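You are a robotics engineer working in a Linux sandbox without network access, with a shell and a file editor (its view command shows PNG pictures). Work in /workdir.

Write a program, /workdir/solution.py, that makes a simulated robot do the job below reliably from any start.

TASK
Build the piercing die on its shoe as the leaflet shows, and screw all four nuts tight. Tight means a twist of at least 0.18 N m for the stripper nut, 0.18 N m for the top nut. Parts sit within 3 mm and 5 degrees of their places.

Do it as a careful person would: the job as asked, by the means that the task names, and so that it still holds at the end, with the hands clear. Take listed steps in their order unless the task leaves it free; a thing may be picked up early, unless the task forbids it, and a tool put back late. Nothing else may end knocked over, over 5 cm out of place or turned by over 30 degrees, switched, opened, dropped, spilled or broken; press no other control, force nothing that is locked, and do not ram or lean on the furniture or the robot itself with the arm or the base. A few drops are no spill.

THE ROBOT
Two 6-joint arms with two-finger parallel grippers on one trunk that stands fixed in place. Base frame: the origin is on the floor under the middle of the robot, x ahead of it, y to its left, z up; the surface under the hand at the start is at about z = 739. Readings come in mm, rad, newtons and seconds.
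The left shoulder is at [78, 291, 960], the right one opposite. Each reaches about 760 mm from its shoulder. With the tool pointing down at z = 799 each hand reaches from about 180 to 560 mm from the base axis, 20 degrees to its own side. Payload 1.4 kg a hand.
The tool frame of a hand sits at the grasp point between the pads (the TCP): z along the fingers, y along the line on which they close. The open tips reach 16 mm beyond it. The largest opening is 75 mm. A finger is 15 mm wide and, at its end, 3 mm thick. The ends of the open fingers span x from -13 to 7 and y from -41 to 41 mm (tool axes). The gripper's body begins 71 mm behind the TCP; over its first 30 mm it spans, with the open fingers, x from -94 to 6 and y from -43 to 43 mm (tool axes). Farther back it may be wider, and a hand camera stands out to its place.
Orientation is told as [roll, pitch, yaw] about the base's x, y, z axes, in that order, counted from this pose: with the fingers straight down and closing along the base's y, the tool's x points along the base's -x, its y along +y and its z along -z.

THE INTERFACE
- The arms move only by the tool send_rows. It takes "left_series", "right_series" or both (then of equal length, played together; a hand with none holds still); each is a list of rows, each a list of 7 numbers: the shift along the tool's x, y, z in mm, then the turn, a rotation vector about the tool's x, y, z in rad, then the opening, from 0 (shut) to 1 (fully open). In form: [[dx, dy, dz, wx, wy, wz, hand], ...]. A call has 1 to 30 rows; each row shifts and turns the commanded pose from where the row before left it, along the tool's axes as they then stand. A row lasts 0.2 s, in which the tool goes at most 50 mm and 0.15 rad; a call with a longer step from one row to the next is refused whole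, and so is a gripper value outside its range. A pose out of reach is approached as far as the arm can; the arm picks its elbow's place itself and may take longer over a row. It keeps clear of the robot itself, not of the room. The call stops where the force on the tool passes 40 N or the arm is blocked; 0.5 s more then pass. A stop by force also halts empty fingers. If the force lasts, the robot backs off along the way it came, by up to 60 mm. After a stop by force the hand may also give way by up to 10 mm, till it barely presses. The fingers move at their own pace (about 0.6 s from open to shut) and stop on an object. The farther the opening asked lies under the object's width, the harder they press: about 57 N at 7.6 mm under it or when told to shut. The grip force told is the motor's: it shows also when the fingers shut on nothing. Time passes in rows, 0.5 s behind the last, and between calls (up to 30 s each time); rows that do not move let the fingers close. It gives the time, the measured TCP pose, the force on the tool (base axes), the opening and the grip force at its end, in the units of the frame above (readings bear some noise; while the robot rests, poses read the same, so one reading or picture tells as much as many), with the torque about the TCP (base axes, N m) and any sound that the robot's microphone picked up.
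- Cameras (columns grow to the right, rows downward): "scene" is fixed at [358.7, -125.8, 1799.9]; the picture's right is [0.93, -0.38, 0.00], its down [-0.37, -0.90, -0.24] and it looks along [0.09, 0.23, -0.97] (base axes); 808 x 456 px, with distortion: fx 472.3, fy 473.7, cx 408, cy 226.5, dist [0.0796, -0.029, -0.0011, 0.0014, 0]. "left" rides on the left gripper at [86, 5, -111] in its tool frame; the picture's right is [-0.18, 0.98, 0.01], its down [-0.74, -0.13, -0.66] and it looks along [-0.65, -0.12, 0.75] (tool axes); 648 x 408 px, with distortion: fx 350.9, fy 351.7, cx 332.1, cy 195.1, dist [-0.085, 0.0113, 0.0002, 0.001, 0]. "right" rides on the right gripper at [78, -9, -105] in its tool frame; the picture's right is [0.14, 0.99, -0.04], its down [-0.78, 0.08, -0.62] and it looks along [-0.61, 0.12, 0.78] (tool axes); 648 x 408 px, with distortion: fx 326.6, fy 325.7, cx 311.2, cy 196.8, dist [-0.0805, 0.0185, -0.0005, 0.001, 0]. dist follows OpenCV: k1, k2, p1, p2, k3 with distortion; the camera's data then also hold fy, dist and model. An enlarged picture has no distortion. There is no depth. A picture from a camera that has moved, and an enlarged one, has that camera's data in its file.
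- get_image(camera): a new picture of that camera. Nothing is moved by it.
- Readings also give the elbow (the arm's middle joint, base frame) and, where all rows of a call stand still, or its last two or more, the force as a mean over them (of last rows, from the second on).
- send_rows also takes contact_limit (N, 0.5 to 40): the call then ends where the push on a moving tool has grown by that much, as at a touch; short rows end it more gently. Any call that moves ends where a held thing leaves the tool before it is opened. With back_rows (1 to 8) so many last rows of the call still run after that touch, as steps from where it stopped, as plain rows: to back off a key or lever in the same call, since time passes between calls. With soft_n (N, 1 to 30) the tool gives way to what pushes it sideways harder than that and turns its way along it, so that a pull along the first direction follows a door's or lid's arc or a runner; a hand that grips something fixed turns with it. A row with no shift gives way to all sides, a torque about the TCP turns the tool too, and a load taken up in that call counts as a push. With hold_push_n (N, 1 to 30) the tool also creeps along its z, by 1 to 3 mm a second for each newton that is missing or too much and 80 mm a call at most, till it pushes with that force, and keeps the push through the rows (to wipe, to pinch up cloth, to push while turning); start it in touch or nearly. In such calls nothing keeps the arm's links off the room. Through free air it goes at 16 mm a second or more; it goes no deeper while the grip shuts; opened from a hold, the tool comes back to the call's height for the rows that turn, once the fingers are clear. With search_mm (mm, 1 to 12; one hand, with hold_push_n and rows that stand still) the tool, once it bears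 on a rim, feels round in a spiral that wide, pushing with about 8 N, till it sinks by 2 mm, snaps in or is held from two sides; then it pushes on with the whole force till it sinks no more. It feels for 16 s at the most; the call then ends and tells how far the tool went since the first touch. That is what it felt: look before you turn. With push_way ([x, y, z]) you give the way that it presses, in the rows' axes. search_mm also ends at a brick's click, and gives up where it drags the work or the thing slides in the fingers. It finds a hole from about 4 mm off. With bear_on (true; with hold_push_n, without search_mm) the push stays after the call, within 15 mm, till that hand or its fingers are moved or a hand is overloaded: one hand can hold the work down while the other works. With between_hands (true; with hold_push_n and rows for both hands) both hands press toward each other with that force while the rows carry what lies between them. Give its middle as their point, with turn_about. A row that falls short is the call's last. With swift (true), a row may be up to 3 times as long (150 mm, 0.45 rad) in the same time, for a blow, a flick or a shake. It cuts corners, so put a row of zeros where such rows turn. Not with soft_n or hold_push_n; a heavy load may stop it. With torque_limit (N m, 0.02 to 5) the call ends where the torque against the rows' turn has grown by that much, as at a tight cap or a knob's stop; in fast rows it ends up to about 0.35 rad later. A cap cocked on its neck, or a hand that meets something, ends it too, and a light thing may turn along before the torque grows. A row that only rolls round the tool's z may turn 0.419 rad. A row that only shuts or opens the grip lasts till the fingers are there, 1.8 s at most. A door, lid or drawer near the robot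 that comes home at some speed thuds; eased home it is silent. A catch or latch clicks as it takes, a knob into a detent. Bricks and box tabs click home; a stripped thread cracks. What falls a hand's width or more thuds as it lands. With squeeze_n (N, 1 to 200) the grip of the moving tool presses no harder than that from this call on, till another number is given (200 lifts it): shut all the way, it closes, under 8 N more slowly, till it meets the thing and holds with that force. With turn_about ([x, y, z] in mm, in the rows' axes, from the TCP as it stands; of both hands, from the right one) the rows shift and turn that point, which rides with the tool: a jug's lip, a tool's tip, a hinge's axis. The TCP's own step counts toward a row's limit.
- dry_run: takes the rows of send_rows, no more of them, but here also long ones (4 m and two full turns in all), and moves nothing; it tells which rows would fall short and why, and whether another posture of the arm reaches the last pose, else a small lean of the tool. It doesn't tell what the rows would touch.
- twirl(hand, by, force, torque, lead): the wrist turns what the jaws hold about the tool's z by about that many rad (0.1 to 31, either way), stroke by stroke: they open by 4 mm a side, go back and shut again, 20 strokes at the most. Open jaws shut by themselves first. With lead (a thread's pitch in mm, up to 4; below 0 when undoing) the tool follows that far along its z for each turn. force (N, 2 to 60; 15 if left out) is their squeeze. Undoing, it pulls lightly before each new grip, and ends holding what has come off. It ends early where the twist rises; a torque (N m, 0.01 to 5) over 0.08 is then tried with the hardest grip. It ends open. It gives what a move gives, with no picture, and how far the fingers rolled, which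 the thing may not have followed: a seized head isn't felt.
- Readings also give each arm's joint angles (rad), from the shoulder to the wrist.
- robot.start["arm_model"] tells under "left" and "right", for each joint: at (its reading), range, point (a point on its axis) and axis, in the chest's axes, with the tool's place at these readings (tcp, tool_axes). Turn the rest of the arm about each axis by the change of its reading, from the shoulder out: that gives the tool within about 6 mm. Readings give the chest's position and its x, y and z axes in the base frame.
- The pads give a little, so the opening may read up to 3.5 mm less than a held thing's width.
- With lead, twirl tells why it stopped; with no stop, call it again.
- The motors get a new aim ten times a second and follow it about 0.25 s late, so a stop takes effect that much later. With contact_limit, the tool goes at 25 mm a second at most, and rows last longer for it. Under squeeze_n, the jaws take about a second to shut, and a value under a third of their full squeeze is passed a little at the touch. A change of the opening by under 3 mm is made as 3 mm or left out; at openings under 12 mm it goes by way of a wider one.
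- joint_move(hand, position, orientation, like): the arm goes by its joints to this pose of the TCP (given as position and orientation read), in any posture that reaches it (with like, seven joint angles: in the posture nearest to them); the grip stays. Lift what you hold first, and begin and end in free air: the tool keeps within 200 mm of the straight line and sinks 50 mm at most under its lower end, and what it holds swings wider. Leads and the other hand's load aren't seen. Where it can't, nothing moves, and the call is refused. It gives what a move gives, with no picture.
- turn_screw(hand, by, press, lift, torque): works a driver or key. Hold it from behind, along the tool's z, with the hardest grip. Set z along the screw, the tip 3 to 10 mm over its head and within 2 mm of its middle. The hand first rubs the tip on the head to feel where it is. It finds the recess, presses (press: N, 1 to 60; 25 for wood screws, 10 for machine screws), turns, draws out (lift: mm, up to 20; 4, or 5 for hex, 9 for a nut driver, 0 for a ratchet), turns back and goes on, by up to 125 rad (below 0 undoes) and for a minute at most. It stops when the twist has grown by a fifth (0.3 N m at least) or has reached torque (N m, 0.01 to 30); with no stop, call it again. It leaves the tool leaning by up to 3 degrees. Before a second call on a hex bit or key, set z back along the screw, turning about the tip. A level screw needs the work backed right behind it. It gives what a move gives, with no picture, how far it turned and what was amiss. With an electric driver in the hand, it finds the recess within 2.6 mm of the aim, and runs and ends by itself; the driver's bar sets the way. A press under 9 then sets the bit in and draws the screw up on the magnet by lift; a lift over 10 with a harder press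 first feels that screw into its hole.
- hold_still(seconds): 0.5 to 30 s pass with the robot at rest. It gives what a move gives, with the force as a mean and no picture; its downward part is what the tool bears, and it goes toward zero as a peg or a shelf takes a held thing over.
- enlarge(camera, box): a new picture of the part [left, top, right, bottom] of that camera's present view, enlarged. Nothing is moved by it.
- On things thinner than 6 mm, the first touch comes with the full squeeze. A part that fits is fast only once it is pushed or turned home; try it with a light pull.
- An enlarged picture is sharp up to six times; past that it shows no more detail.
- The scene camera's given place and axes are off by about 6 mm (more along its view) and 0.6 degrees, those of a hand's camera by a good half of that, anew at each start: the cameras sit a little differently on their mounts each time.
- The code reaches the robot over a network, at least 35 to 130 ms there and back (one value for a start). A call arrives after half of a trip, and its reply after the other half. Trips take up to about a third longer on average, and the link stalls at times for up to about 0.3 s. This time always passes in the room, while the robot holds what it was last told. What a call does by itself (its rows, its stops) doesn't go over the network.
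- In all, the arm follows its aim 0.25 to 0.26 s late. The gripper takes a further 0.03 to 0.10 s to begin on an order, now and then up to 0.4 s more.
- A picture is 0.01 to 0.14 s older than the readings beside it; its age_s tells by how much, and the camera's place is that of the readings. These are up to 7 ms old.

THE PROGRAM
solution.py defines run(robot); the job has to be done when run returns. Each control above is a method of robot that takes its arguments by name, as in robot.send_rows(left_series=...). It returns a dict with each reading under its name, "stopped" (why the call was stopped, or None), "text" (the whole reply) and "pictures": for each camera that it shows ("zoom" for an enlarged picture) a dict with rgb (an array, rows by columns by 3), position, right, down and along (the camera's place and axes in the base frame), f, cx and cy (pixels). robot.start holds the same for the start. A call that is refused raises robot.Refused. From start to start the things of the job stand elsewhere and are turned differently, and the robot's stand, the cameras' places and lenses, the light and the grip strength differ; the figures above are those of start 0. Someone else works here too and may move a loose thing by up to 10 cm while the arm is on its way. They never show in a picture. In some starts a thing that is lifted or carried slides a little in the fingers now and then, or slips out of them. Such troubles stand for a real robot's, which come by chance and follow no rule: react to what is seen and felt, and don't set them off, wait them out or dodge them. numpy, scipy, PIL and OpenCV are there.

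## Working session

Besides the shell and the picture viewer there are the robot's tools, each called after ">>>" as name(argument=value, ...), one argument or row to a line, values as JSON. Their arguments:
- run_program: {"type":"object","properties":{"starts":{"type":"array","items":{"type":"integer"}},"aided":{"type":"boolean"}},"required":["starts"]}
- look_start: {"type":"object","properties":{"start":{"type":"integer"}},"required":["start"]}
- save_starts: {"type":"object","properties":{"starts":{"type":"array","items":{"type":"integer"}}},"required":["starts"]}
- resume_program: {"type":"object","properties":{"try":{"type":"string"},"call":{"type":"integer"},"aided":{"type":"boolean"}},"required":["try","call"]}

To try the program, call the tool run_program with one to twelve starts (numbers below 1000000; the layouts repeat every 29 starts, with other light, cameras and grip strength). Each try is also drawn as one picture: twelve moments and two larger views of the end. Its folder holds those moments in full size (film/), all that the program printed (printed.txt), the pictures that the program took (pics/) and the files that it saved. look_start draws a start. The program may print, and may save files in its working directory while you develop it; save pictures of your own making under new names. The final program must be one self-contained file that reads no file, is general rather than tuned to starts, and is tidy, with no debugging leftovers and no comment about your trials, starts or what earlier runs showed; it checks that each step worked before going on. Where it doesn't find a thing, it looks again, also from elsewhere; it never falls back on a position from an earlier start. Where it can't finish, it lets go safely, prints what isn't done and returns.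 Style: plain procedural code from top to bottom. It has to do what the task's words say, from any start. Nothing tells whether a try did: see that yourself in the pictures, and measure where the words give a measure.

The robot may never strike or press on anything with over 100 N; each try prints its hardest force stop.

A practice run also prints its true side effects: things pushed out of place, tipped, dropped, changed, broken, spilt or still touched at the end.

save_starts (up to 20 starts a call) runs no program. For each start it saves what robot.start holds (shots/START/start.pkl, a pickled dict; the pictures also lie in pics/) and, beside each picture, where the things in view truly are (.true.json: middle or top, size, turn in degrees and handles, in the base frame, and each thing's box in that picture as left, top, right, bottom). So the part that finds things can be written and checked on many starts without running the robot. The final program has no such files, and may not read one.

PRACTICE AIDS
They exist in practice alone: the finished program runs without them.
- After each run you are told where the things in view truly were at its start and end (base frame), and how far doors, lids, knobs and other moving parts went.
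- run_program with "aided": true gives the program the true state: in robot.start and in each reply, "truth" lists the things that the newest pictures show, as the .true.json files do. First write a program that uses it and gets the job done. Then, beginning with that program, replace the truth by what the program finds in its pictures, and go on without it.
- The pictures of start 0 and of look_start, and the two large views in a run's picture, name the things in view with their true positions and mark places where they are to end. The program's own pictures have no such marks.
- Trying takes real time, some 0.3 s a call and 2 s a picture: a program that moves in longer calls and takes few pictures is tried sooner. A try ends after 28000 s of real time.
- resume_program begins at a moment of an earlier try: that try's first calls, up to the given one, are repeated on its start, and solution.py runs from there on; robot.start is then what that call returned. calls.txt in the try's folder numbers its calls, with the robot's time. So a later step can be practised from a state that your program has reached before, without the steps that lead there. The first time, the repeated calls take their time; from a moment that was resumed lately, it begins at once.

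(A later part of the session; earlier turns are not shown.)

```bash
cd /workdir && cat src/10_base.py src/20_parts.py
```

```text
"""Builds the piercing die on its shoe and screws its four nuts tight.

Lengths are in mm and angles in rad. A pose is a 4 x 4 matrix; the pose of a
part has its origin in the middle of the part's foot, with z up.
"""
from collections import namedtuple
from contextlib import suppress
from types import SimpleNamespace as Record

import cv2
import numpy as np

HANDS = ('left', 'right')
UP = np.array([0., 0., 1.])

world = Record()
arms = {}


class Unfinished(Exception):
    """A step that could not be done."""


class Missing(Exception):
    """A thing, given as the argument, is not where it should be."""


# ---------------------------------------------------------------- geometry

def rotation(vector):
    return cv2.Rodrigues(np.asarray(vector, float))[0]


def rotation_vector(pose):
    return cv2.Rodrigues(np.ascontiguousarray(pose[:3, :3]))[0].ravel()


def frame(place=(0, 0, 0), axes=np.eye(3)):
    pose = np.eye(4)
    pose[:3, :3], pose[:3, 3] = axes, place
    return pose


def upright(place, yaw=0.):
    return frame(place, rotation(yaw * UP))


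def inverse(pose):
    return np.linalg.inv(pose)


def carry(pose, points):
    return np.asarray(points, float) @ pose[:3, :3].T + pose[:3, 3]


def shifted(pose, shift):
    return frame(shift) @ pose


def turned(pose, vector, about=None):
    """The pose turned by a rotation vector about a point (its own origin if none is given)."""
    about = pose[:3, 3] if about is None else np.asarray(about, float)
    return frame(about, rotation(vector)) @ frame(-about) @ pose


def difference(start, end):
    """Shift and rotation vector from one pose to another, in the base's axes."""
    return np.r_[end[:3, 3] - start[:3, 3], rotation_vector(end[:3, :3] @ start[:3, :3].T)]


def stepped(pose, step):
    return shifted(turned(pose, step[3:]), step[:3])


def yaw_of(pose):
    return np.arctan2(-pose[0, 1], pose[1, 1])


def level(pose):
    return upright(pose[:3, 3], yaw_of(pose))


def lean_of(pose):
    return np.arccos(np.clip(pose[2, 2], -1, 1))


def wrapped(angle, period=2 * np.pi):
    return (angle + period / 2) % period - period / 2


def length(vectors):
    return np.linalg.norm(vectors, axis=-1)


def unit(vectors):
    return vectors / (length(vectors)[..., None] + 1e-12)


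def tool_axes(yaw, tilt):
    """Fingers down, camera behind them as seen along yaw, then tilted to point forward."""
    return rotation(yaw * UP) @ rotation([0, np.pi - tilt, 0])


# ------------------------------------------------------------------- parts
# Shapes at nominal size; the true size is measured as one factor, world.scale.
# A solid is an upright prism with rounded corners:
# (x, y, half length, half width, corner radius, foot, top, chamfer at the top).
# A hole is (x, y, diameter, height of its rim).
# A grip is (x, y, height of the finger tips, width, closing direction or None for any).
# A handle is a grip that serves only to bring a part nearer.
# A waist is (height, width) of the place where a part is taken if it has fallen over.

def rod(x, y, diameter, foot, top, chamfer=0.):
    return (x, y, diameter / 2, diameter / 2, diameter / 2, foot, top, chamfer)


def slab(long, wide, radius, foot, top):
    return (0, 0, long / 2, wide / 2, radius, foot, top, 0.)


def hole_pair(x, diameter, height):
    return [(x, 0, diameter, height), (-x, 0, diameter, height)]


def shape(material, solids, holes=(), grips=(), handles=(), waist=None):
    return Record(material=material, solids=np.array(solids, float), holes=list(holes), grips=list(grips), handles=list(handles),
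                  waist=waist, circular=all(s[0] == s[1] == 0 and s[2] == s[3] == s[4] for s in solids),
                  top=max(s[6] for s in solids), radius=max(np.hypot(s[2] - s[4], s[3] - s[4]) + s[4] for s in solids))


ACROSS, ALONG = 0., np.pi / 2
SHAPES = {
    'shoe': shape('steel', [slab(172, 66, 8, 0, 22)] + [rod(x, 0, 5.9, 22, 48.3, 1.1) for x in (36, -36)]
                  + [rod(x, y, 5, 22, 29, 1.1) for x in (36, -36) for y in (15, -15)],
                  hole_pair(66, 14.6, 22) + hole_pair(12, 20.6, 22)),
    'die button': shape('brass', [rod(0, 0, 19.8, 0, 16)], [(0, 0, 8.6, 16)], [(0, 0, 10, 19.8, None)], waist=(9, 19.8)),
    'strip guide': shape('steel', [slab(16, 44, 1.5, 0, 11)], [(0, 0, 6.8, 11), (0, 15, 5.8, 11), (0, -15, 5.8, 11)],
                         [(0, 0, 3.5, 44, ACROSS), (0, 0, 3.5, 16, ALONG)], waist=(6, 44)),
    'stripper plate': shape('copper', [slab(88, 44, 3, 0, 8)], hole_pair(36, 6.8, 8) + hole_pair(12, 8.6, 8),
                            [(0, 0, -2, 44, ACROSS), (0, 0, 3, 44, ACROSS)]),
    'stripper nut': shape('brass', [rod(0, 0, 23.4, 4, 14), rod(0, 0, 16, 0, 4)], [(0, 0, 6.8, 14)],
                          [(0, 0, 4.5, 23.6, None)], waist=(9, 23.6)),
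    'guide pillar': shape('polished', [rod(0, 0, 13.8, 0, 92, 1.5)], [], [(0, 0, 48, 13.8, None)], waist=(62, 13.8)),
    'die spring': shape('red', [rod(0, 0, 24.6, 1, 50)], [], [(0, 0, 28, 24.6, None)], waist=(36, 24.6)),
    'punch plate': shape('steel', [slab(172, 50, 8, 0, 16)] + [rod(x, 0, 5.9, 16, 34, 1.1) for x in (36, -36)],
                         hole_pair(66, 14.6, 16) + hole_pair(12, 8.6, 16), [(0, 0, 3.5, 50, ACROSS)],
                         [(x, 0, 19.5, 5.9, None) for x in (36, -36)]),
    'headed punch': shape('polished', [rod(0, 0, 12.8, 54, 59), rod(0, 0, 7.8, 0, 54)], [], [(0, 0, 52.5, 12.8, None)], waist=(38, 7.8)),
    'backing plate': shape('blue', [slab(96, 38, 4, 0, 10.5), rod(0, 0, 18, 10.5, 20, 1)], hole_pair(36, 6.8, 10.5),
                           [(0, 0, 3.5, 38, ACROSS), (0, 0, 13.5, 18, None)]),
    'top nut': shape('steel', [rod(0, 0, 25.4, 4, 14), rod(0, 0, 16, 0, 4)], [(0, 0, 6.8, 14)],
                     [(0, 0, 4.5, 25.6, None)], waist=(9, 25.6)),
    'pillar rack': shape('wood', [slab(103, 49.5, 2, 0, 28)] + [rod(x, 0, 13.8, 28, 100, 1.5) for x in (27, -27)]),
    'punch rack': shape('wood', [slab(95, 49.5, 2, 0, 28)] + [rod(x, 0, 7.8, 28, 62) for x in (25, -25)]
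                        + [rod(x, 0, 12.8, 62, 67) for x in (25, -25)]),
    'rack': shape('wood', [slab(104, 50, 2, 0, 28.5)]),
    'stand': shape('steel', [slab(100, 56, 3, 0, 10)]),
}
RACKS = {'guide pillar': 'pillar rack', 'headed punch': 'punch rack'}
# Heights over the bench at which parts wait in their racks or on their stand.
PERCHES = {'guide pillar': 8, 'headed punch': 8, 'stripper plate': 16}
# Least and greatest shares of red over green and of green over blue.
TINTS = {'steel': ((-.04, -.05), (.045, .04)), 'polished': ((-.09, -.05), (.1, .1)), 'brass': ((-.01, .11), (.17, .4)),
         'copper': ((.08, .05), (.25, .2)), 'red': ((.11, -.05), (.6, .1)), 'blue': ((-.15, -.2), (0, -.03)),
         'wood': ((.015, .025), (.12, .125))}

# The leaflet's steps: the part, its places along the base part, the heights over the base part's foot at which it
# first touches and at which it is home, how far short of home the fingers have to let go, and the push that takes it there.
Step = namedtuple('Step', 'kind places base entry home short push')
STEPS = [Step('die button', (12, -12), 'shoe', 22, 14, 2.5, 28),
         Step('strip guide', (36, -36), 'shoe', 48.3, 22, 0, 10),
         Step('stripper plate', (0,), 'shoe', 48.3, 33, 0, 10),
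         Step('stripper nut', (36, -36), 'shoe', 48.3, 41, 0, 6),
         Step('guide pillar', (66, -66), 'shoe', 22, 4, 0, 28),
         Step('die spring', (66, -66), 'shoe', 96, 22, 0, 8),
         Step('punch plate', (0,), 'shoe', 96, 72, 0, 10),
         Step('headed punch', (12, -12), 'punch plate', 16, -38, 3.5, 8),
         Step('backing plate', (0,), 'punch plate', 34, 16, 0, 10),
         Step('top nut', (36, -36), 'punch plate', 34, 26.5, 0, 6)]


def new_thing(kind, pose):
    return Record(kind=kind, shape=SHAPES[kind], pose=pose, seat=None)


def solids_of(thing):
    return thing.shape.solids * world.scale


def middle_of(thing):
    return carry(thing.pose, thing.shape.top * world.scale / 2 * UP)


def box_corners(thing, margin=0.):
    long, wide = solids_of(thing)[:, 2:4].max(0)
    corners = carry(thing.pose, [(x, y, z) for x in (long, -long) for y in (wide, -wide) for z in (0, thing.shape.top * world.scale)])
    return corners + 1.4 * margin * unit((corners - middle_of(thing)) * [1, 1, 0])


def top_of(thing):
    return box_corners(thing)[:, 2].max()


def fitted(kind=None):
    return [thing for thing in world.things if thing.seat is not None and kind in (None, thing.kind)]


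def loose(kind):
    return [thing for thing in world.things if thing.kind == kind and thing.seat is None]


def obstacles(*but):
    return [thing for thing in world.things if not any(thing is other for other in but)]
```

```bash
cd /workdir && cat src/40_vision.py
```

```text
# ------------------------------------------------------------------ seeing

def camera_pose(picture):
    return frame(picture['position'], np.array([picture['right'], picture['down'], picture['along']]).T)


def make_view(picture, arm=None):
    """A picture without distortion, with the camera's true pose."""
    lens = np.array([[picture['f'], 0, picture['cx']], [0, picture.get('fy', picture['f']), picture['cy']], [0, 0, 1.]])
    rgb = picture['rgb']
    if 'dist' in picture:
        maps = cv2.initUndistortRectifyMap(lens, np.array(picture['dist'], float), None, lens, rgb.shape[1::-1], cv2.CV_32FC1)
        rgb = cv2.remap(rgb, *maps, cv2.INTER_CUBIC, borderMode=cv2.BORDER_REPLICATE)
    view = Record(rgb=rgb, lens=lens, pose=camera_pose(picture), tool=None, grey=np.ones(3), levels={})
    if arm:
        view.tool, view.opening, view.grey = arm.pose, arm.opening, np.median(arm.greys, 0)
        view.pose = arm.pose @ arm.mount @ inverse(arm.reading @ arm.told_mount) @ view.pose
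    view.pose[:3, :3] = rotation(rotation_vector(view.pose))
    return view


def smoothed(view, blur):
    if blur not in view.levels:
        view.levels[blur] = cv2.GaussianBlur(view.rgb.astype(np.float32), (0, 0), .7 * blur)
    return view.levels[blur]


def pixels(lens, points):
    return points[..., :2] / points[..., 2:] * np.diag(lens)[:2] + lens[:2, 2]


def sample(image, places):
    return cv2.remap(image, places.astype(np.float32), None, cv2.INTER_LINEAR, borderMode=cv2.BORDER_REPLICATE)


def whole_view(arm):
    return make_view(world.robot.get_image(camera=arm.hand)['pictures'][arm.hand], arm)


def look(arm, points):
    """An enlarged view of these points from the hand's camera; the whole picture if they are out of it."""
    height, width = arm.picture_size
    seen = carry(inverse(arm.pose @ arm.mount), points)
    seen[:, 2] = np.maximum(seen[:, 2], 5)
    spread = np.minimum((seen[:, :2] ** 2).sum(1) / seen[:, 2] ** 2, 1.5)
    seen[:, :2] *= (1 + arm.distortion[0] * spread + arm.distortion[1] * spread ** 2)[:, None]
    places = pixels(arm.lens, seen)
    middle = (places.min(0) + places.max(0)) / 2
    half = np.maximum(places.max(0) - middle, [width / 9, height / 9])
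    box = np.clip(np.r_[middle - half, middle + half], 0, [width, height] * 2).astype(int)
    if min(box[2:] - box[:2]) < 30:
        return whole_view(arm)
    return make_view(world.robot.enlarge(camera=arm.hand, box=box.tolist())['pictures']['zoom'], arm)


def red_outline(view, distance):
    """The view with only the redness left and the gaps closed between the coils of a spring at that distance."""
    red, green, blue = (smoothed(view, 2) / view.grey).transpose(2, 0, 1)
    redness = np.clip((red - np.maximum(green, blue) - 1.5 * np.maximum(green - blue, 0)) / (red + green + blue + 20) - .04, 0, .12)
    gap = 2 * int(2.2 * view.lens[0, 0] / distance) + 1
    closed = cv2.morphologyEx((1600 * redness).astype(np.uint8), cv2.MORPH_CLOSE, cv2.getStructuringElement(cv2.MORPH_ELLIPSE, (gap, gap)))
    return Record(**{**vars(view), 'rgb': np.dstack([closed] * 3), 'levels': {}})


def prepared(view, kind, distance):
    """The view made fit for finding the edges of a thing at that distance, without a spring's coils or a nut's knurls."""
    if SHAPES[kind].material == 'red':
        return red_outline(view, distance)
    shrink = distance / view.lens[0, 0] / .7
    if not kind.endswith('nut') or shrink > .9:
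        return view
    lens = view.lens * [[shrink], [shrink], [1]] + np.outer([1, 1, 0], UP) * (shrink - 1) / 2
    rgb = cv2.resize(view.rgb, None, fx=shrink, fy=shrink, interpolation=cv2.INTER_AREA)
    return Record(**{**vars(view), 'rgb': rgb, 'lens': lens, 'levels': {}})


def look_at(arm, thing, points):
    view = look(arm, points)
    return prepared(view, thing.kind, length(middle_of(thing) - view.pose[:3, 3]))


def outline(x, y, long, wide, radius, z, step):
    """Points round a rounded rectangle, anticlockwise, and the outline's direction at each."""
    points, ways = [], []
    count = max(3, round(radius * np.pi / 2 / step))
    for quarter, signs in enumerate(((1, 1), (-1, 1), (-1, -1), (1, -1))):
        centre = np.array([x + signs[0] * (long - radius), y + signs[1] * (wide - radius), z])
        angles = (quarter + (np.arange(count) + .5) / count) * np.pi / 2
        side = 2 * ((long, wide)[quarter % 2] - radius)
        straight = round(side / step / 1.5)
        along = np.r_[np.zeros(count), (np.arange(straight) + .5) / max(straight, 1) * side]
        angles = np.r_[angles, np.full(straight, (quarter + 1) * np.pi / 2)]
        ways.append(np.stack([-np.sin(angles), np.cos(angles), 0 * angles], 1))
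        points.append(centre + radius * np.stack([np.cos(angles), np.sin(angles), 0 * angles], 1) + along[:, None] * ways[-1])
    return np.vstack(points), np.vstack(ways)


PRISM_FACES = np.array([[np.cos(a), np.sin(a), 0] for a in np.arange(16) * np.pi / 8] + [UP, -UP])


def solid_hull(solid, grow):
    x, y, long, wide, radius, foot, top, chamfer = solid
    sides = PRISM_FACES[:16, :2]
    return PRISM_FACES, np.r_[sides @ [x, y] + abs(sides) @ [long - radius, wide - radius] + .98 * radius, top, -foot] + grow


def hand_hulls(opening):
    hulls = [(np.vstack([np.eye(3), -np.eye(3)]), np.array([9, 62, -61, 95, 62, 120.]))]
    for side in (1, -1):
        for (z0, front0, thick0), (z1, front1, thick1) in zip(FINGER[:3], FINGER[1:]):
            slope, taper = (front1 - front0) / (z1 - z0), (thick1 - thick0) / (z1 - z0)
            faces = np.array([[1, 0, 0], [-1, 0, slope], [0, -side, 0], [0, side, -taper], UP, -UP])
            limits = np.array([FINGER_BACK, slope * z0 - front0, -opening / 2, opening / 2 + thick0 - taper * z0, z0, -z1])
            hulls.append((faces, limits + length(faces)))
    return hulls


def hidden(points, eye, hulls):
    """Which points have one of the convex hulls between them and the eye."""
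    covered = np.zeros(len(points), bool)
    for faces, limits in hulls:
        rates = (eye - points) @ faces.T
        rates[abs(rates) < 1e-9] = 1e-9
        reach = (limits - points @ faces.T) / rates
        covered |= np.where(rates < 0, reach, 0).max(1, initial=0) < np.where(rates > 0, reach, 1).min(1, initial=1)
    return covered


def model_edges(form, eye, step):
    """Points on the edges of a shape that an eye sees, with the edges' directions, at nominal size."""
    parts = []
    for x, y, long, wide, radius, foot, top, chamfer in form.solids:
        parts.append(outline(x, y, long - chamfer, wide - chamfer, radius - chamfer, top, step))
        points, ways = outline(x, y, long, wide, radius, foot, step)
        facing = ((unit(eye - points)[:, :2] * ways[:, 1::-1]) @ [1, -1] > .1) | (eye[2] < foot)
        parts.append((points[facing], ways[facing]))
        heights = np.arange(foot + step / 2, top - chamfer, step)
        for corner in {(sx * (long - radius), sy * (wide - radius)) for sx in (1, -1) for sy in (1, -1)}:
            sight = eye[:2] - [x, y] - corner
            for side in (1, -1) if length(sight) > 1.5 * radius else ():
                angle = np.arctan2(sight[1], sight[0]) + side * np.arccos(radius / length(sight))
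                outward = np.array([np.cos(angle), np.sin(angle)])
                if min(outward * corner) > -1e-6:
                    parts.append((np.r_[radius * outward + corner + [x, y], 0] + np.outer(heights, UP), np.outer(0 * heights + side, UP)))
    for x, y, diameter, z in form.holes:
        points, ways = outline(x, y, diameter / 2, diameter / 2, diameter / 2, z if eye[2] > 0 else 0, .7 * step)
        parts.append((points, -ways))
    points, ways = (np.vstack(group) for group in zip(*parts))
    seen = ~hidden(points, eye, [solid_hull(solid, -.15) for solid in form.solids])
    return points[seen], ways[seen]


def in_sight(view, points, others=()):
    """Which points lie in the picture, with neither the fingers nor other things before them."""
    height, width = view.rgb.shape[:2]
    eye = view.pose[:3, 3]
    seen = carry(inverse(view.pose), points)
    places = pixels(view.lens, seen)
    clear = (seen[:, 2] > 10) & (places > 4).all(1) & (places < [width - 5, height - 5]).all(1)
    blinds = [] if view.tool is None else [(view.tool, hand_hulls(view.opening))]
    middle = points.mean(0)
    spread = length(points - middle).max() / length(middle - eye)
    for other in others:
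        size = np.hypot(other.shape.radius, other.shape.top / 2) * world.scale
        sight = middle_of(other) - eye
        if length(unit(sight) - unit(middle - eye)) < spread + size / length(sight):
            blinds.append((other.pose, [solid_hull(solid, .8) for solid in solids_of(other)]))
    for pose, hulls in blinds:
        back = inverse(pose)
        clear[clear] = ~hidden(carry(back, points[clear]), carry(back, eye), hulls)
    return clear


def visible_edges(view, thing, pose, others, step):
    points, ways = model_edges(thing.shape, carry(inverse(pose), view.pose[:3, 3]) / world.scale, step)
    points = points * world.scale
    clear = in_sight(view, carry(pose, points), others)
    return points[clear], ways[clear]


def edge_pixels(view, pose, points, ways):
    """Where edge points fall in the picture, and the edges' normals there."""
    relative = inverse(view.pose) @ pose
    places = pixels(view.lens, carry(relative, points))
    along = unit(pixels(view.lens, carry(relative, points + .01 * ways)) - places)
    return places, along[:, ::-1] * [-1, 1]


def colours_of(view, thing):
    """The colours just inside a thing's edges, without glints."""
    places, normals = edge_pixels(view, thing.pose, *visible_edges(view, thing, thing.pose, [], 2))
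    if len(places) < 20:
        return None
    per_mm = view.lens[0, 0] / length(thing.pose[:3, 3] - view.pose[:3, 3])
    colours = sample(smoothed(view, 1), (places - 2.5 * per_mm * normals)[None])[0]
    return colours[colours.max(1) <= max(235, np.percentile(colours.max(1), 20))]


def crossings(view, places, normals, reach):
    """Edges of the picture along each normal within reach (pixels): their offsets and how clear they are."""
    blur = int(np.clip(round(reach / 7), 1, 4))
    steps = np.arange(-np.ceil(reach / blur) - 1.5, np.ceil(reach / blur) + 1.6, .5) * blur
    lines = places[:, None] + steps[None, :, None] * normals[:, None]
    aside = normals[:, None, ::-1] * [blur, -blur]
    before, on, after = (sample(smoothed(view, blur), lines + side * aside) for side in (-1, 0, 1))
    profile = (before + on + after) / 3
    slope = length(profile[:, 2:] - profile[:, :-2])
    low, middle, high = slope[:, :-2], slope[:, 1:-1], slope[:, 2:]
    peak = (middle > low) & (middle >= high)
    offsets = steps[2:-2] + peak * blur * .25 * (low - high) / np.minimum(low - 2 * middle + high, -1e-6)
    doubt = (1.5 + .05 * profile[:, 2:-2].mean(2)) ** 2 + 1.5 * length(after - before)[:, 2:-2] ** 2
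    return offsets, peak * middle ** 2 / (middle ** 2 + doubt) * np.sqrt(middle / (middle.max(1, keepdims=True) + 1e-6))


def fit_edges(views, edges_in, pose, spread, reaches, expected, about):
    """Draws a model's edges onto those of the pictures, from coarse to fine reaches (mm).

    spread is the uncertainty of the expected pose: shift and turn along the axes of the frame about.
    Gives the pose, the share of the edges that were found, their number and the pose's covariance.
    """
    mount = inverse(about) @ expected
    axes = mount[:3, :3]
    root = np.block([[axes, np.cross(mount[:3, 3], axes.T).T], [0 * axes, axes]]) / np.array(spread)[:, None]
    prior = root.T @ root
    for reach in reaches:
        found = []
        for view in views:
            points, ways = edges_in(view, pose)
            if len(points) > 5:
                places, normals = edge_pixels(view, pose, points, ways)
                per_mm = view.lens[0, 0] / length(carry(pose, points.mean(0)) - view.pose[:3, 3])
                span = max(2.5, reach * per_mm)
                found.append((view, points, places, normals, per_mm, span, *crossings(view, places, normals, span)))
        if not found:
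            return Record(pose=expected, share=0., count=0, covariance=np.linalg.inv(prior))
        for narrow in np.geomspace(2, 6, 4):
            error = inverse(expected) @ pose
            matrix, vector = prior.copy(), -prior @ np.r_[error[:3, 3], rotation_vector(error)]
            support = []
            for view, points, places, normals, per_mm, span, offsets, clarity in found:
                relative = inverse(view.pose) @ pose
                seen = carry(relative, points)
                misses = offsets - ((pixels(view.lens, seen) - places) * normals).sum(1)[:, None]
                weights = clarity * np.exp(-.5 * (misses / max(.5, span / narrow)) ** 2)
                total = weights.sum(1)
                slopes = normals * np.diag(view.lens)[:2]
                slopes = np.c_[slopes, -(slopes * seen[:, :2]).sum(1) / seen[:, 2]] / seen[:, 2:] @ relative[:3, :3]
                jacobian = np.c_[slopes, np.cross(points, slopes)]
                trust = total / (total + .15) / (.4 ** 2 + (.2 * per_mm) ** 2 + (.5 * span / narrow) ** 2)
                matrix += jacobian.T @ (jacobian * trust[:, None])
                vector += jacobian.T @ (trust * (weights * misses).sum(1) / (total + 1e-9))
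                support.append(np.minimum(1.5 * total, 1))
            step = np.linalg.solve(matrix, vector)
            pose = pose @ frame(step[:3], rotation(step[3:]))
    support = np.concatenate(support)
    return Record(pose=pose, share=support.mean(), count=len(support), covariance=np.linalg.inv(matrix))


def fit_thing(views, thing, spread, reaches=(3, 1.5, .8), start=None, about=None):
    """Fits a thing's pose; spread counts along the base's axes at the thing's foot unless another frame is given."""
    others = obstacles(thing)
    step = 1.5 if thing.shape.radius < 30 else 2.5
    found = fit_edges(views, lambda view, pose: visible_edges(view, thing, pose, others, step), thing.pose if start is None else start,
                      spread, reaches, thing.pose, frame(thing.pose[:3, 3]) if about is None else about)
    if thing.shape.circular:
        found.pose = found.pose @ upright((0, 0, 0), -yaw_of(inverse(thing.pose) @ found.pose))
    return found


def edge_field(image):
    """The direction of the picture's edges as a doubled angle, of length 1 where they are clear."""
    across, down = (cv2.Sobel(image, cv2.CV_32F, *order, scale=1 / 8) for order in ((1, 0), (0, 1)))
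    xx, yy, xy = ((a * b).sum(2) for a, b in ((across, across), (down, down), (across, down)))
    return np.dstack([xx - yy, 2 * xy]) / (xx + yy + (1.5 + .05 * image.mean(2)) ** 2)[..., None]


def doubled(normals):
    return np.stack([normals[:, 0] ** 2 - normals[:, 1] ** 2, 2 * normals[:, 0] * normals[:, 1]], 1).astype(np.float32)


def search_picture(view, thing, reach, rolls=(0,), depths=(1,), grain=None):
    """The pose, shifted across the line of sight by up to reach, at which a thing's edges match best."""
    grain = grain or (.5 if thing.shape.radius < 30 else .8)
    eye = view.pose[:3, 3]
    sight = middle_of(thing) - eye
    shrink = min(1., length(sight) / view.lens[0, 0] / grain)
    small = cv2.resize(view.rgb, None, fx=shrink, fy=shrink, interpolation=cv2.INTER_AREA).astype(np.float32)
    span = int(reach * shrink * view.lens[0, 0] / length(sight)) + 1
    field = cv2.GaussianBlur(edge_field(cv2.GaussianBlur(small, (0, 0), .6)), (0, 0), 1)
    field = np.pad(field, ((2 * span,) * 2, (2 * span,) * 2, (0, 0)))
    points, ways = visible_edges(view, thing, thing.pose, obstacles(thing), 3 * grain)
    best, best_pose = 0, thing.pose
    for roll in rolls:
        for depth in depths:
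            pose = shifted(turned(thing.pose, roll * unit(sight), eye), (depth - 1) * sight)
            places, normals = edge_pixels(view, pose, points, ways)
            scores = np.zeros((2 * span + 1,) * 2, np.float32)
            for (column, row), way in zip(((places + .5) * shrink).astype(int) + span, doubled(normals)):
                if 0 <= column < small.shape[1] + 2 * span and 0 <= row < small.shape[0] + 2 * span:
                    scores += field[row:row + 2 * span + 1, column:column + 2 * span + 1] @ way
            if scores.max() > best:
                offset = (np.array(np.unravel_index(scores.argmax(), scores.shape))[::-1] - span) / shrink
                ray = view.pose[:3, :3].T @ sight
                ray = view.pose[:3, :3] @ (ray / ray[2] + np.r_[offset / view.lens[0, 0], 0])
                best, best_pose = scores.max(), turned(pose, np.cross(unit(sight), unit(ray)), eye)
    return best_pose
```

```bash
cd /workdir && cat src/70_handle.py
```

```text
# --------------------------------------------------------- handling parts

HOME = 1.7


def steer(arm, goal, tolerance=1.5, tries=3):
    """Brings the tool itself, not only its aim, to a goal nearby; gives how far off it stays."""
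    for attempt in range(tries):
        miss = difference(arm.pose, goal)
        if length(miss[:3]) < tolerance and length(miss[3:]) < .012 * tolerance or attempt and length(arm.force) > 25:
            break
        glide(arm, stepped(arm.aim, miss * (.7 if attempt else 1)))
    return length(difference(arm.pose, goal)[:3])


def lower(arm, distance, step=4.):
    glide(arm, shifted(arm.aim, -distance * UP), step, rest=2)


def push_of(arm):
    return arm.force[2] - arm.tare


def ease(arm, force):
    """Takes back the push on the work till it is at most that."""
    for _ in range(4):
        if push_of(arm) > force:
            lower(arm, -max(2, (push_of(arm) - force + 2) / 1.5))


def rise_clear(arm):
    """Draws the fingers straight up till they are over all that stands near them."""
    tip = carry(arm.aim, TIP)
    tops = [top_of(thing) for thing in world.things if length((middle_of(thing) - tip)[:2]) < thing.shape.radius + 40]
    glide(arm, within_reach(arm, shifted(arm.aim, (max(tops + [tip[2]]) + 20 - tip[2]) * UP)))


def let_go(arm, gap=7.):
    arm.held = None
    ease(arm, 5)
    set_grip(arm, arm.width + gap)


def clear_enough(fit, thing):
    """Whether a fit shows the thing; bright rods mirror their surroundings and show less of their outline."""
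    return fit.count > 12 and fit.share > (.22 if thing.kind in RACKS else .38)


def measure(arm, thing, spread, reach):
    """Looks for a thing near its expected pose and fits its edges."""
    view = look_at(arm, thing, box_corners(thing, reach + 2))
    starts = [search_picture(view, thing, reach, depths=[depth]) for depth in ((1, .97, 1.03) if reach > 10 else (1,))]
    return max((fit_thing([view], thing, spread, start=start) for start in starts), key=lambda fit: fit.share)


def locate(arm, thing, reach):
    """Measures a thing that lies free."""
    found = measure(arm, thing, [reach, reach, 3, 1e-4, 1e-4, .1], reach)
    if not clear_enough(found, thing):
        raise Missing(thing)
    thing.pose = found.pose


def grip_part(grasp):
    """Brings the fingers round a part by sight and shuts them."""
    arm, thing = grasp.arm, grasp.thing
    park(other_arm(arm))
    over = top_of(thing) - carry(thing.pose @ grasp.frame, TIP)[2]
    arm.grip = grasp.opening
    travel(arm, shifted(thing.pose @ grasp.frame, (over + 30) * UP))
    for reach, height in ((22, over + 5), (5, 0)):
        locate(arm, thing, reach)
        steer(arm, within_reach(arm, shifted(thing.pose @ grasp.frame, height * UP)), 2.5)
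    with suppress(Missing):
        locate(arm, thing, 5)
    if steer(arm, thing.pose @ grasp.frame, 1.4, 8) > 3:
        rise_clear(arm)
        raise Unfinished('the fingers do not get round the %s' % thing.kind)
    hold = inverse(arm.pose) @ thing.pose
    set_grip(arm, 0, squeeze_n=200)
    if not -5 < arm.opening - grasp.width < 2 or arm.opening < .5 * grasp.width:
        set_grip(arm, grasp.opening)
        rise_clear(arm)
        raise Missing(thing)
    arm.held, arm.hold, arm.width, arm.tare = thing, between_pads(hold, grasp), grasp.width, 0.


def lift_part(arm):
    glide(arm, shifted(arm.aim, lift_for(arm.held) * UP), 8, rest=2)
    check_hold(arm)


def between_pads(hold, grasp):
    """A part's pose in the tool's frame once the pads have closed on it and lined it up."""
    point = carry(grasp.frame, TIP)
    normal = hold[:3, :3] @ grasp.frame[:3, 1]
    hold = turned(hold, np.cross(normal, [0, 1, 0]), carry(hold, point))
    return shifted(hold, [0, -carry(hold, point)[1], 0])


def eye_of(arm):
    return (arm.pose @ arm.mount)[:3, 3]


def hold_at(arm, pose):
    arm.hold, arm.held.pose = inverse(arm.pose) @ pose, pose


def check_hold(arm, free=True):
    """Looks at the held part and takes note where it has slid or swung in the fingers; more widely if it hangs free."""
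    thing, expected, pads = arm.held, arm.held.pose, arm.pose @ frame([0, 0, 12])
    view = look_at(arm, thing, box_corners(thing, 8))
    found = fit_thing([view], thing, [.7, .7, .7, .01, .015, .01], start=search_picture(view, thing, 4 if free else 1.5), about=pads)
    for swung in (0, -.12, .12, -.25, .25) if free and found.share < .55 else ():
        thing.pose = turned(expected, swung * pads[:3, 1], pads[:3, 3])
        other = fit_thing([view], thing, [2, .7, 2, .02, .06, .02], start=search_picture(view, thing, 9), about=pads)
        if other.share > found.share + .06 and other.count > .7 * found.count:
            found = other
    thing.pose = expected
    ends = carry(inverse(expected), box_corners(thing))
    before, after = (carry(pose, ends) - eye_of(arm) for pose in (expected, found.pose))
    if clear_enough(found, thing) and length(np.cross(after, unit(before))).max() > .5:
        sight = unit(pads[:3, 3] - eye_of(arm))
        slid = carry(found.pose @ inverse(expected), pads[:3, 3]) - pads[:3, 3]
        hold_at(arm, shifted(found.pose, -(.8 if free else 1) * (slid @ sight) * sight))


def set_down(arm, goal):
    """Lowers the held part onto the bench till it bears, and lets go."""
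    thing = arm.held
    lowest = carry(goal @ inverse(thing.pose), box_corners(thing))[:, 2].min()
    travel(arm, shifted(goal @ inverse(arm.hold), (world.table + 14 - lowest) * UP))
    lower(arm, 3)
    arm.tare = arm.force[2]
    for _ in range(9):
        if push_of(arm) < 5:
            lower(arm, 4)
    check_hold(arm)
    if lean_of(thing.pose) < .2:
        hold_at(arm, level(thing.pose))
    let_go(arm, 18)
    rise_clear(arm)


def sight_die(arm, base, reach=7.):
    """Measures the part that the next one goes on, and with it all that is built so far."""
    move_die(base, level(base.pose))
    found = measure(arm, base, [reach, reach, 3, .006, .006, .004 * reach], reach)
    if clear_enough(found, base):
        move_die(base, found.pose)
    return clear_enough(found, base)


def reach_die(arm, base, goal):
    """Takes the hand to a pose, given as a function, from which it sees the die; seeks the die if it does not."""
    for _ in range(2):
        travel(arm, goal())
        if sight_die(arm, base, 18):
            return
        find_die(base, arm)
    raise Unfinished('the %s does not show from the hand' % base.kind)


def approach(arm, base, entry):
    """Carries the held part over its place, by way of stops at the side if it hides the die."""
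    over = lambda: shifted(level(base.pose) @ entry @ inverse(arm.hold), 18 * UP)
    aside = 60 * (arm.held.shape.radius > 40) * np.sign(over()[:3, 1] @ (SHOULDERS[arm.hand] - over()[:3, 3]))
    reach_die(arm, base, lambda: over() @ frame([0, aside, 0]))
    check_hold(arm)
    if aside:
        steer(arm, over() @ frame([0, .6 * aside, 0]), tries=1)
        sight_die(arm, base)


def peck(arm, line, top, bottom, sway):
    """Lifts the part to a height on a line and sets it down along it, taking up the arm's slack from one side."""
    side = sway * np.cross(UP, unit((line[:3, 3] - SHOULDERS[arm.hand]) * [1, 1, 0]))
    lifted = shifted(arm.aim, max(0, line[2, 3] + top - 2 - arm.aim[2, 3]) * UP)
    path = [arm.aim, lifted, shifted(line, top * UP + side), shifted(line, (top - 4) * UP), shifted(line, bottom * UP)]
    play(arm, paced(path, 6, .1), 2)


def miss_of(arm, base, seat, free=False):
    """The move that would take the held part to its seat, by sight."""
    if not (sight_die(arm, base) or sight_die(arm, base, 18)):
        raise Unfinished('the %s is out of sight' % base.kind)
    check_hold(arm, free)
    return difference(arm.held.pose, base.pose @ seat)


def on_axis(arm, miss):
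    """A miss, with the doubt along the line of sight used to bring the part as near to its axis as may be."""
    sight = unit(arm.held.pose[:3, 3] - eye_of(arm))
    return miss[:3] - np.clip(miss[:2] @ sight[:2] / (sight[:2] @ sight[:2] + .01), -4, 4) * sight


def bear_down(arm, force, floor):
    """Lowers the hand till it pushes with a force; down to the floor, a height of the tool, the way should be free."""
    for _ in range(14):
        if push_of(arm) > force or arm.force[2] > 32 or arm.pose[2, 3] < floor - 12:
            break
        way = max(arm.pose[2, 3] - floor + 2, (force + 2 - push_of(arm)) / 1.8)
        lower(arm, np.clip(way, 2, 3 + (32 - max(push_of(arm), arm.force[2])) / 4))


def push_home(arm, base, seat, push):
    """Slides the held part down to its seat, no harder than it takes; gives what it still misses."""
    for force in sorted({min(push, limit) for limit in (10, 18, 28)}):
        if push_of(arm) < force - 3 or force == push:
            bear_down(arm, force, (base.pose @ seat @ inverse(arm.hold))[2, 3])
            ease(arm, 22)
            miss = miss_of(arm, base, seat)
            if -on_axis(arm, miss)[2] < HOME:
                break
    return miss


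def press_on_top(arm, thing, force):
    """Presses a part that was just let go home with the finger tips."""
    lower(arm, carry(arm.aim, TIP)[2] - top_of(thing) - 12, 8)
    set_grip(arm, arm.width / 2)
    arm.tare = arm.force[2]
    bear_down(arm, force, arm.pose[2, 3] - 12)
    ease(arm, 12)


def work_in(arm, base, seat, entry, push):
    """Sets the held part on its place again and again, corrected by sight, and slides it down wherever it sinks in.

    A nut is only set on the middle of its stud. Tells whether it worked.
    """
    thing, nut = arm.held, arm.held.kind.endswith('nut')
    line = stepped(base.pose @ seat @ inverse(arm.hold), difference(arm.pose, arm.aim))
    miss = difference(thing.pose, base.pose @ seat)
    if -miss[2] > entry + 4:
        peck(arm, line, entry + 16, entry + 7, 3)
        arm.tare = arm.force[2]
        miss = miss_of(arm, base, seat, True)
        line = shifted(line, (miss[2] + entry + 7) * UP)
    ledge = -miss[2] if -miss[2] < entry - 6 else entry
    depth, stalls = min(push, 10) / 2, 0
    for attempt in range(20):
        inside = ledge < entry
        gain = max(.4, 1 / (1 + attempt / 2), 1 - 2.5 / (length(miss[:2]) + .1))
        turn = gain * miss[3:] * [.5, .5, 0 if thing.shape.circular else 1]
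        shift = gain * miss[:3] * [1, 1, 0] / max(1, inside * length(miss[:2]) / 2)
        line = shifted(turned(line, turn, carry(line, arm.hold[:3, 3])), shift)
        wobble = inside * .012 * (attempt % 3) * np.array([np.cos(2.4 * attempt), np.sin(2.4 * attempt), 0])
        pivot = carry(line, arm.hold[:3, 3]) + (entry - ledge) * UP
        peck(arm, turned(line, wobble, pivot), ledge + (5 if inside else 8), ledge - depth, 0 if inside else 3)
        depth += np.clip((min(push, 10) - push_of(arm)) / 3, -2, 2)
        if push_of(arm) < min(push, 10) - 3.5:
            lower(arm, 3)
        miss = miss_of(arm, base, seat)
        aside, height = length(on_axis(arm, miss)[:2]), -on_axis(arm, miss)[2]
        if aside > 6:
            break
        if nut and length(miss[:2]) < 1.2 and push_of(arm) > 3 and abs(miss[2] + entry) < 2.5:
            return True
        if not nut and aside < 2 and (inside or max(height, -miss[2]) < entry - 1.7):
            miss = push_home(arm, base, seat, push)
            height = -on_axis(arm, miss)[2]
            if height < HOME + min(.25 * stalls, 1.5):
                return True
            ledge, stalls = height if height < entry - 6 else entry, stalls + 1
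        sight = thing.pose[:3, 3] - eye_of(arm)
        slide = miss[:3] - on_axis(arm, miss) if ledge < entry else (push_of(arm) > 2.5) * (miss[2] + entry - .3) * sight / sight[2]
        slide /= max(1, length(slide) / 4)
        hold_at(arm, shifted(thing.pose, .5 * slide))
        miss[:3] -= .75 * slide
    return False


def insert(arm, base, seat, entry, push):
    """Takes the held part over its place and works it in, afresh from above if that goes wrong."""
    for attempt in range(3):
        if attempt or length(difference(arm.held.pose, base.pose @ seat)[:2]) > 4:
            lift_part(arm)
            approach(arm, base, seat @ frame(entry * UP))
        with suppress(Unfinished):
            if work_in(arm, base, seat, entry, push):
                return
    raise Unfinished('the %s does not go onto its place' % arm.held.kind)


def height_on_axis(arm, thing, base, seat, highest):
    """Looks for a free part on the axis of its seat and gives how high over the seat it is."""
    thing.pose = base.pose @ seat
    corners = box_corners(thing, 8)
    view = look_at(arm, thing, np.vstack([corners, corners + highest * UP]))
    fits = [fit_thing([view], thing, [.1, .1, 30, .01, .01, .1], (2, 1.2, .8), shifted(thing.pose, rise * UP))
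            for rise in np.arange(0, highest + 1, 3)]
    found = max(fits, key=lambda fit: (fit.share - .2) * fit.count)
    offset = (inverse(thing.pose) @ found.pose)[:3, 3]
    if not clear_enough(found, thing) or length(offset[:2]) > 2.5:
        raise Missing(thing)
    thing.pose = found.pose
    return offset[2]


def inspect(arm, thing, base, seat, entry):
    """Makes sure, by a look from another side, that a part that was let go is home."""
    view_over(carry(base.pose @ seat, thing.shape.top * world.scale * UP), 55, .3, arm, .9)
    if not sight_die(arm, base, 12):
        find_die(base, arm)
    try:
        height = height_on_axis(arm, thing, base, seat, 9)
    except Missing:
        height = np.inf
    if height > 2.3 and height_on_axis(arm, thing, base, seat, entry + 3) > 2.3:
        raise Unfinished('the %s does not go home' % thing.kind)


# -------------------------------------------------------------------- nuts

PITCH = 1.
TIGHT = .28


def swing(arm, nut, angle, sink=0., pace=.2):
    """Turns the hand about a nut's axis."""
    axis = nut.pose[:3, 3] + (arm.aim - arm.pose)[:3, 3]
    parts = gentle(3 + int(abs(angle) / pace))
    play(arm, [shifted(turned(arm.aim, part * angle * UP, axis), -part * sink * UP) for part in parts], 1, swift=True)


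def start_nut(arm, base, seat, entry, push):
    """Sets the held nut on its stud and turns it till it holds against a light pull."""
    nut = arm.held
    for _ in range(6):
        insert(arm, base, seat, entry, push)
        angles = np.arange(.1, 2.6, .1)
        poses = np.array([turned(arm.pose, -angle * UP, nut.pose[:3, 3]) for angle in angles])
        sweep = max(.8, .1 * np.cumprod(np.isfinite(pose_costs(arm, poses, arm.width, 0, obstacles(nut)))).sum() - .1)
        swing(arm, nut, -min(sweep, 1.6), pace=.12)
        lower(arm, -3 - max(0, push_of(arm)) / 1.5)
        miss = on_axis(arm, miss_of(arm, base, seat))
        if -miss[2] < entry + 1 and length(miss[:2]) < 1.5:
            lower(arm, 3)
            return
    raise Unfinished('the %s does not take its thread' % nut.kind)


def stroke(arm, nut, sweep, squeeze, pace):
    """Grips a nut, turns it clockwise and lets go; gives the twist at the end."""
    set_grip(arm, 0, 1, squeeze_n=squeeze)
    if abs(arm.opening - arm.width + 1) < 4:
        swing(arm, nut, -sweep, PITCH * sweep / (2 * np.pi), pace)
    twist = arm.torque[2]
    set_grip(arm, arm.width + 10, 1)
    return twist


def screw_down(nut, base, seat, entry):
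    """Runs a started nut down to its seat with a light grip and tightens it with a hard one; gives the hand that did it."""
    nut.pose = shifted(base.pose @ seat, (entry - 1) * UP)
    plan = best_strokes(nut)
    if plan.sweep < .6:
        raise Unfinished('there is no room to turn the %s' % nut.kind)
    arm, height, twists = plan.arm, entry - 1, []
    park(other_arm(arm))
    arm.width = nut.shape.grips[0][3] * world.scale
    arm.grip = arm.width + 10
    start = lambda: shifted(plan.frame, carry(base.pose @ seat, height * UP))
    reach_die(arm, base, lambda: shifted(start(), 25 * UP))
    steer(arm, shifted(start(), 15 * UP), 2)
    snug = False
    try:
        for _ in range(int(60 / plan.sweep) + 14):
            sight_die(arm, base)
            seen = height_on_axis(arm, nut, base, seat, entry + 2)
            height = np.clip(height + .3 * (seen - height), 0, entry)
            steer(arm, turned(start(), snug * (.7 - plan.sweep) * UP, nut.pose[:3, 3]), 2.2)
            twist = stroke(arm, nut, .55, 60, .08) if snug else stroke(arm, nut, plan.sweep, 30, .2)
            twists.append(twist)
            twist -= np.clip(np.median(twists), 0, .08)
            if snug and twist > TIGHT and seen < 3:
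                return arm
            height = max(0, height - (not snug) * PITCH * plan.sweep / (2 * np.pi))
            snug = twist > .1 or seen < 1 and not snug
            back = (yaw_of(start()) - yaw_of(arm.pose) + .5) % (2 * np.pi) - .5
            swing(arm, nut, back + snug * (.7 - plan.sweep), pace=.25)
    finally:
        rise_clear(arm)
    raise Unfinished('the %s does not come tight' % nut.kind)
```

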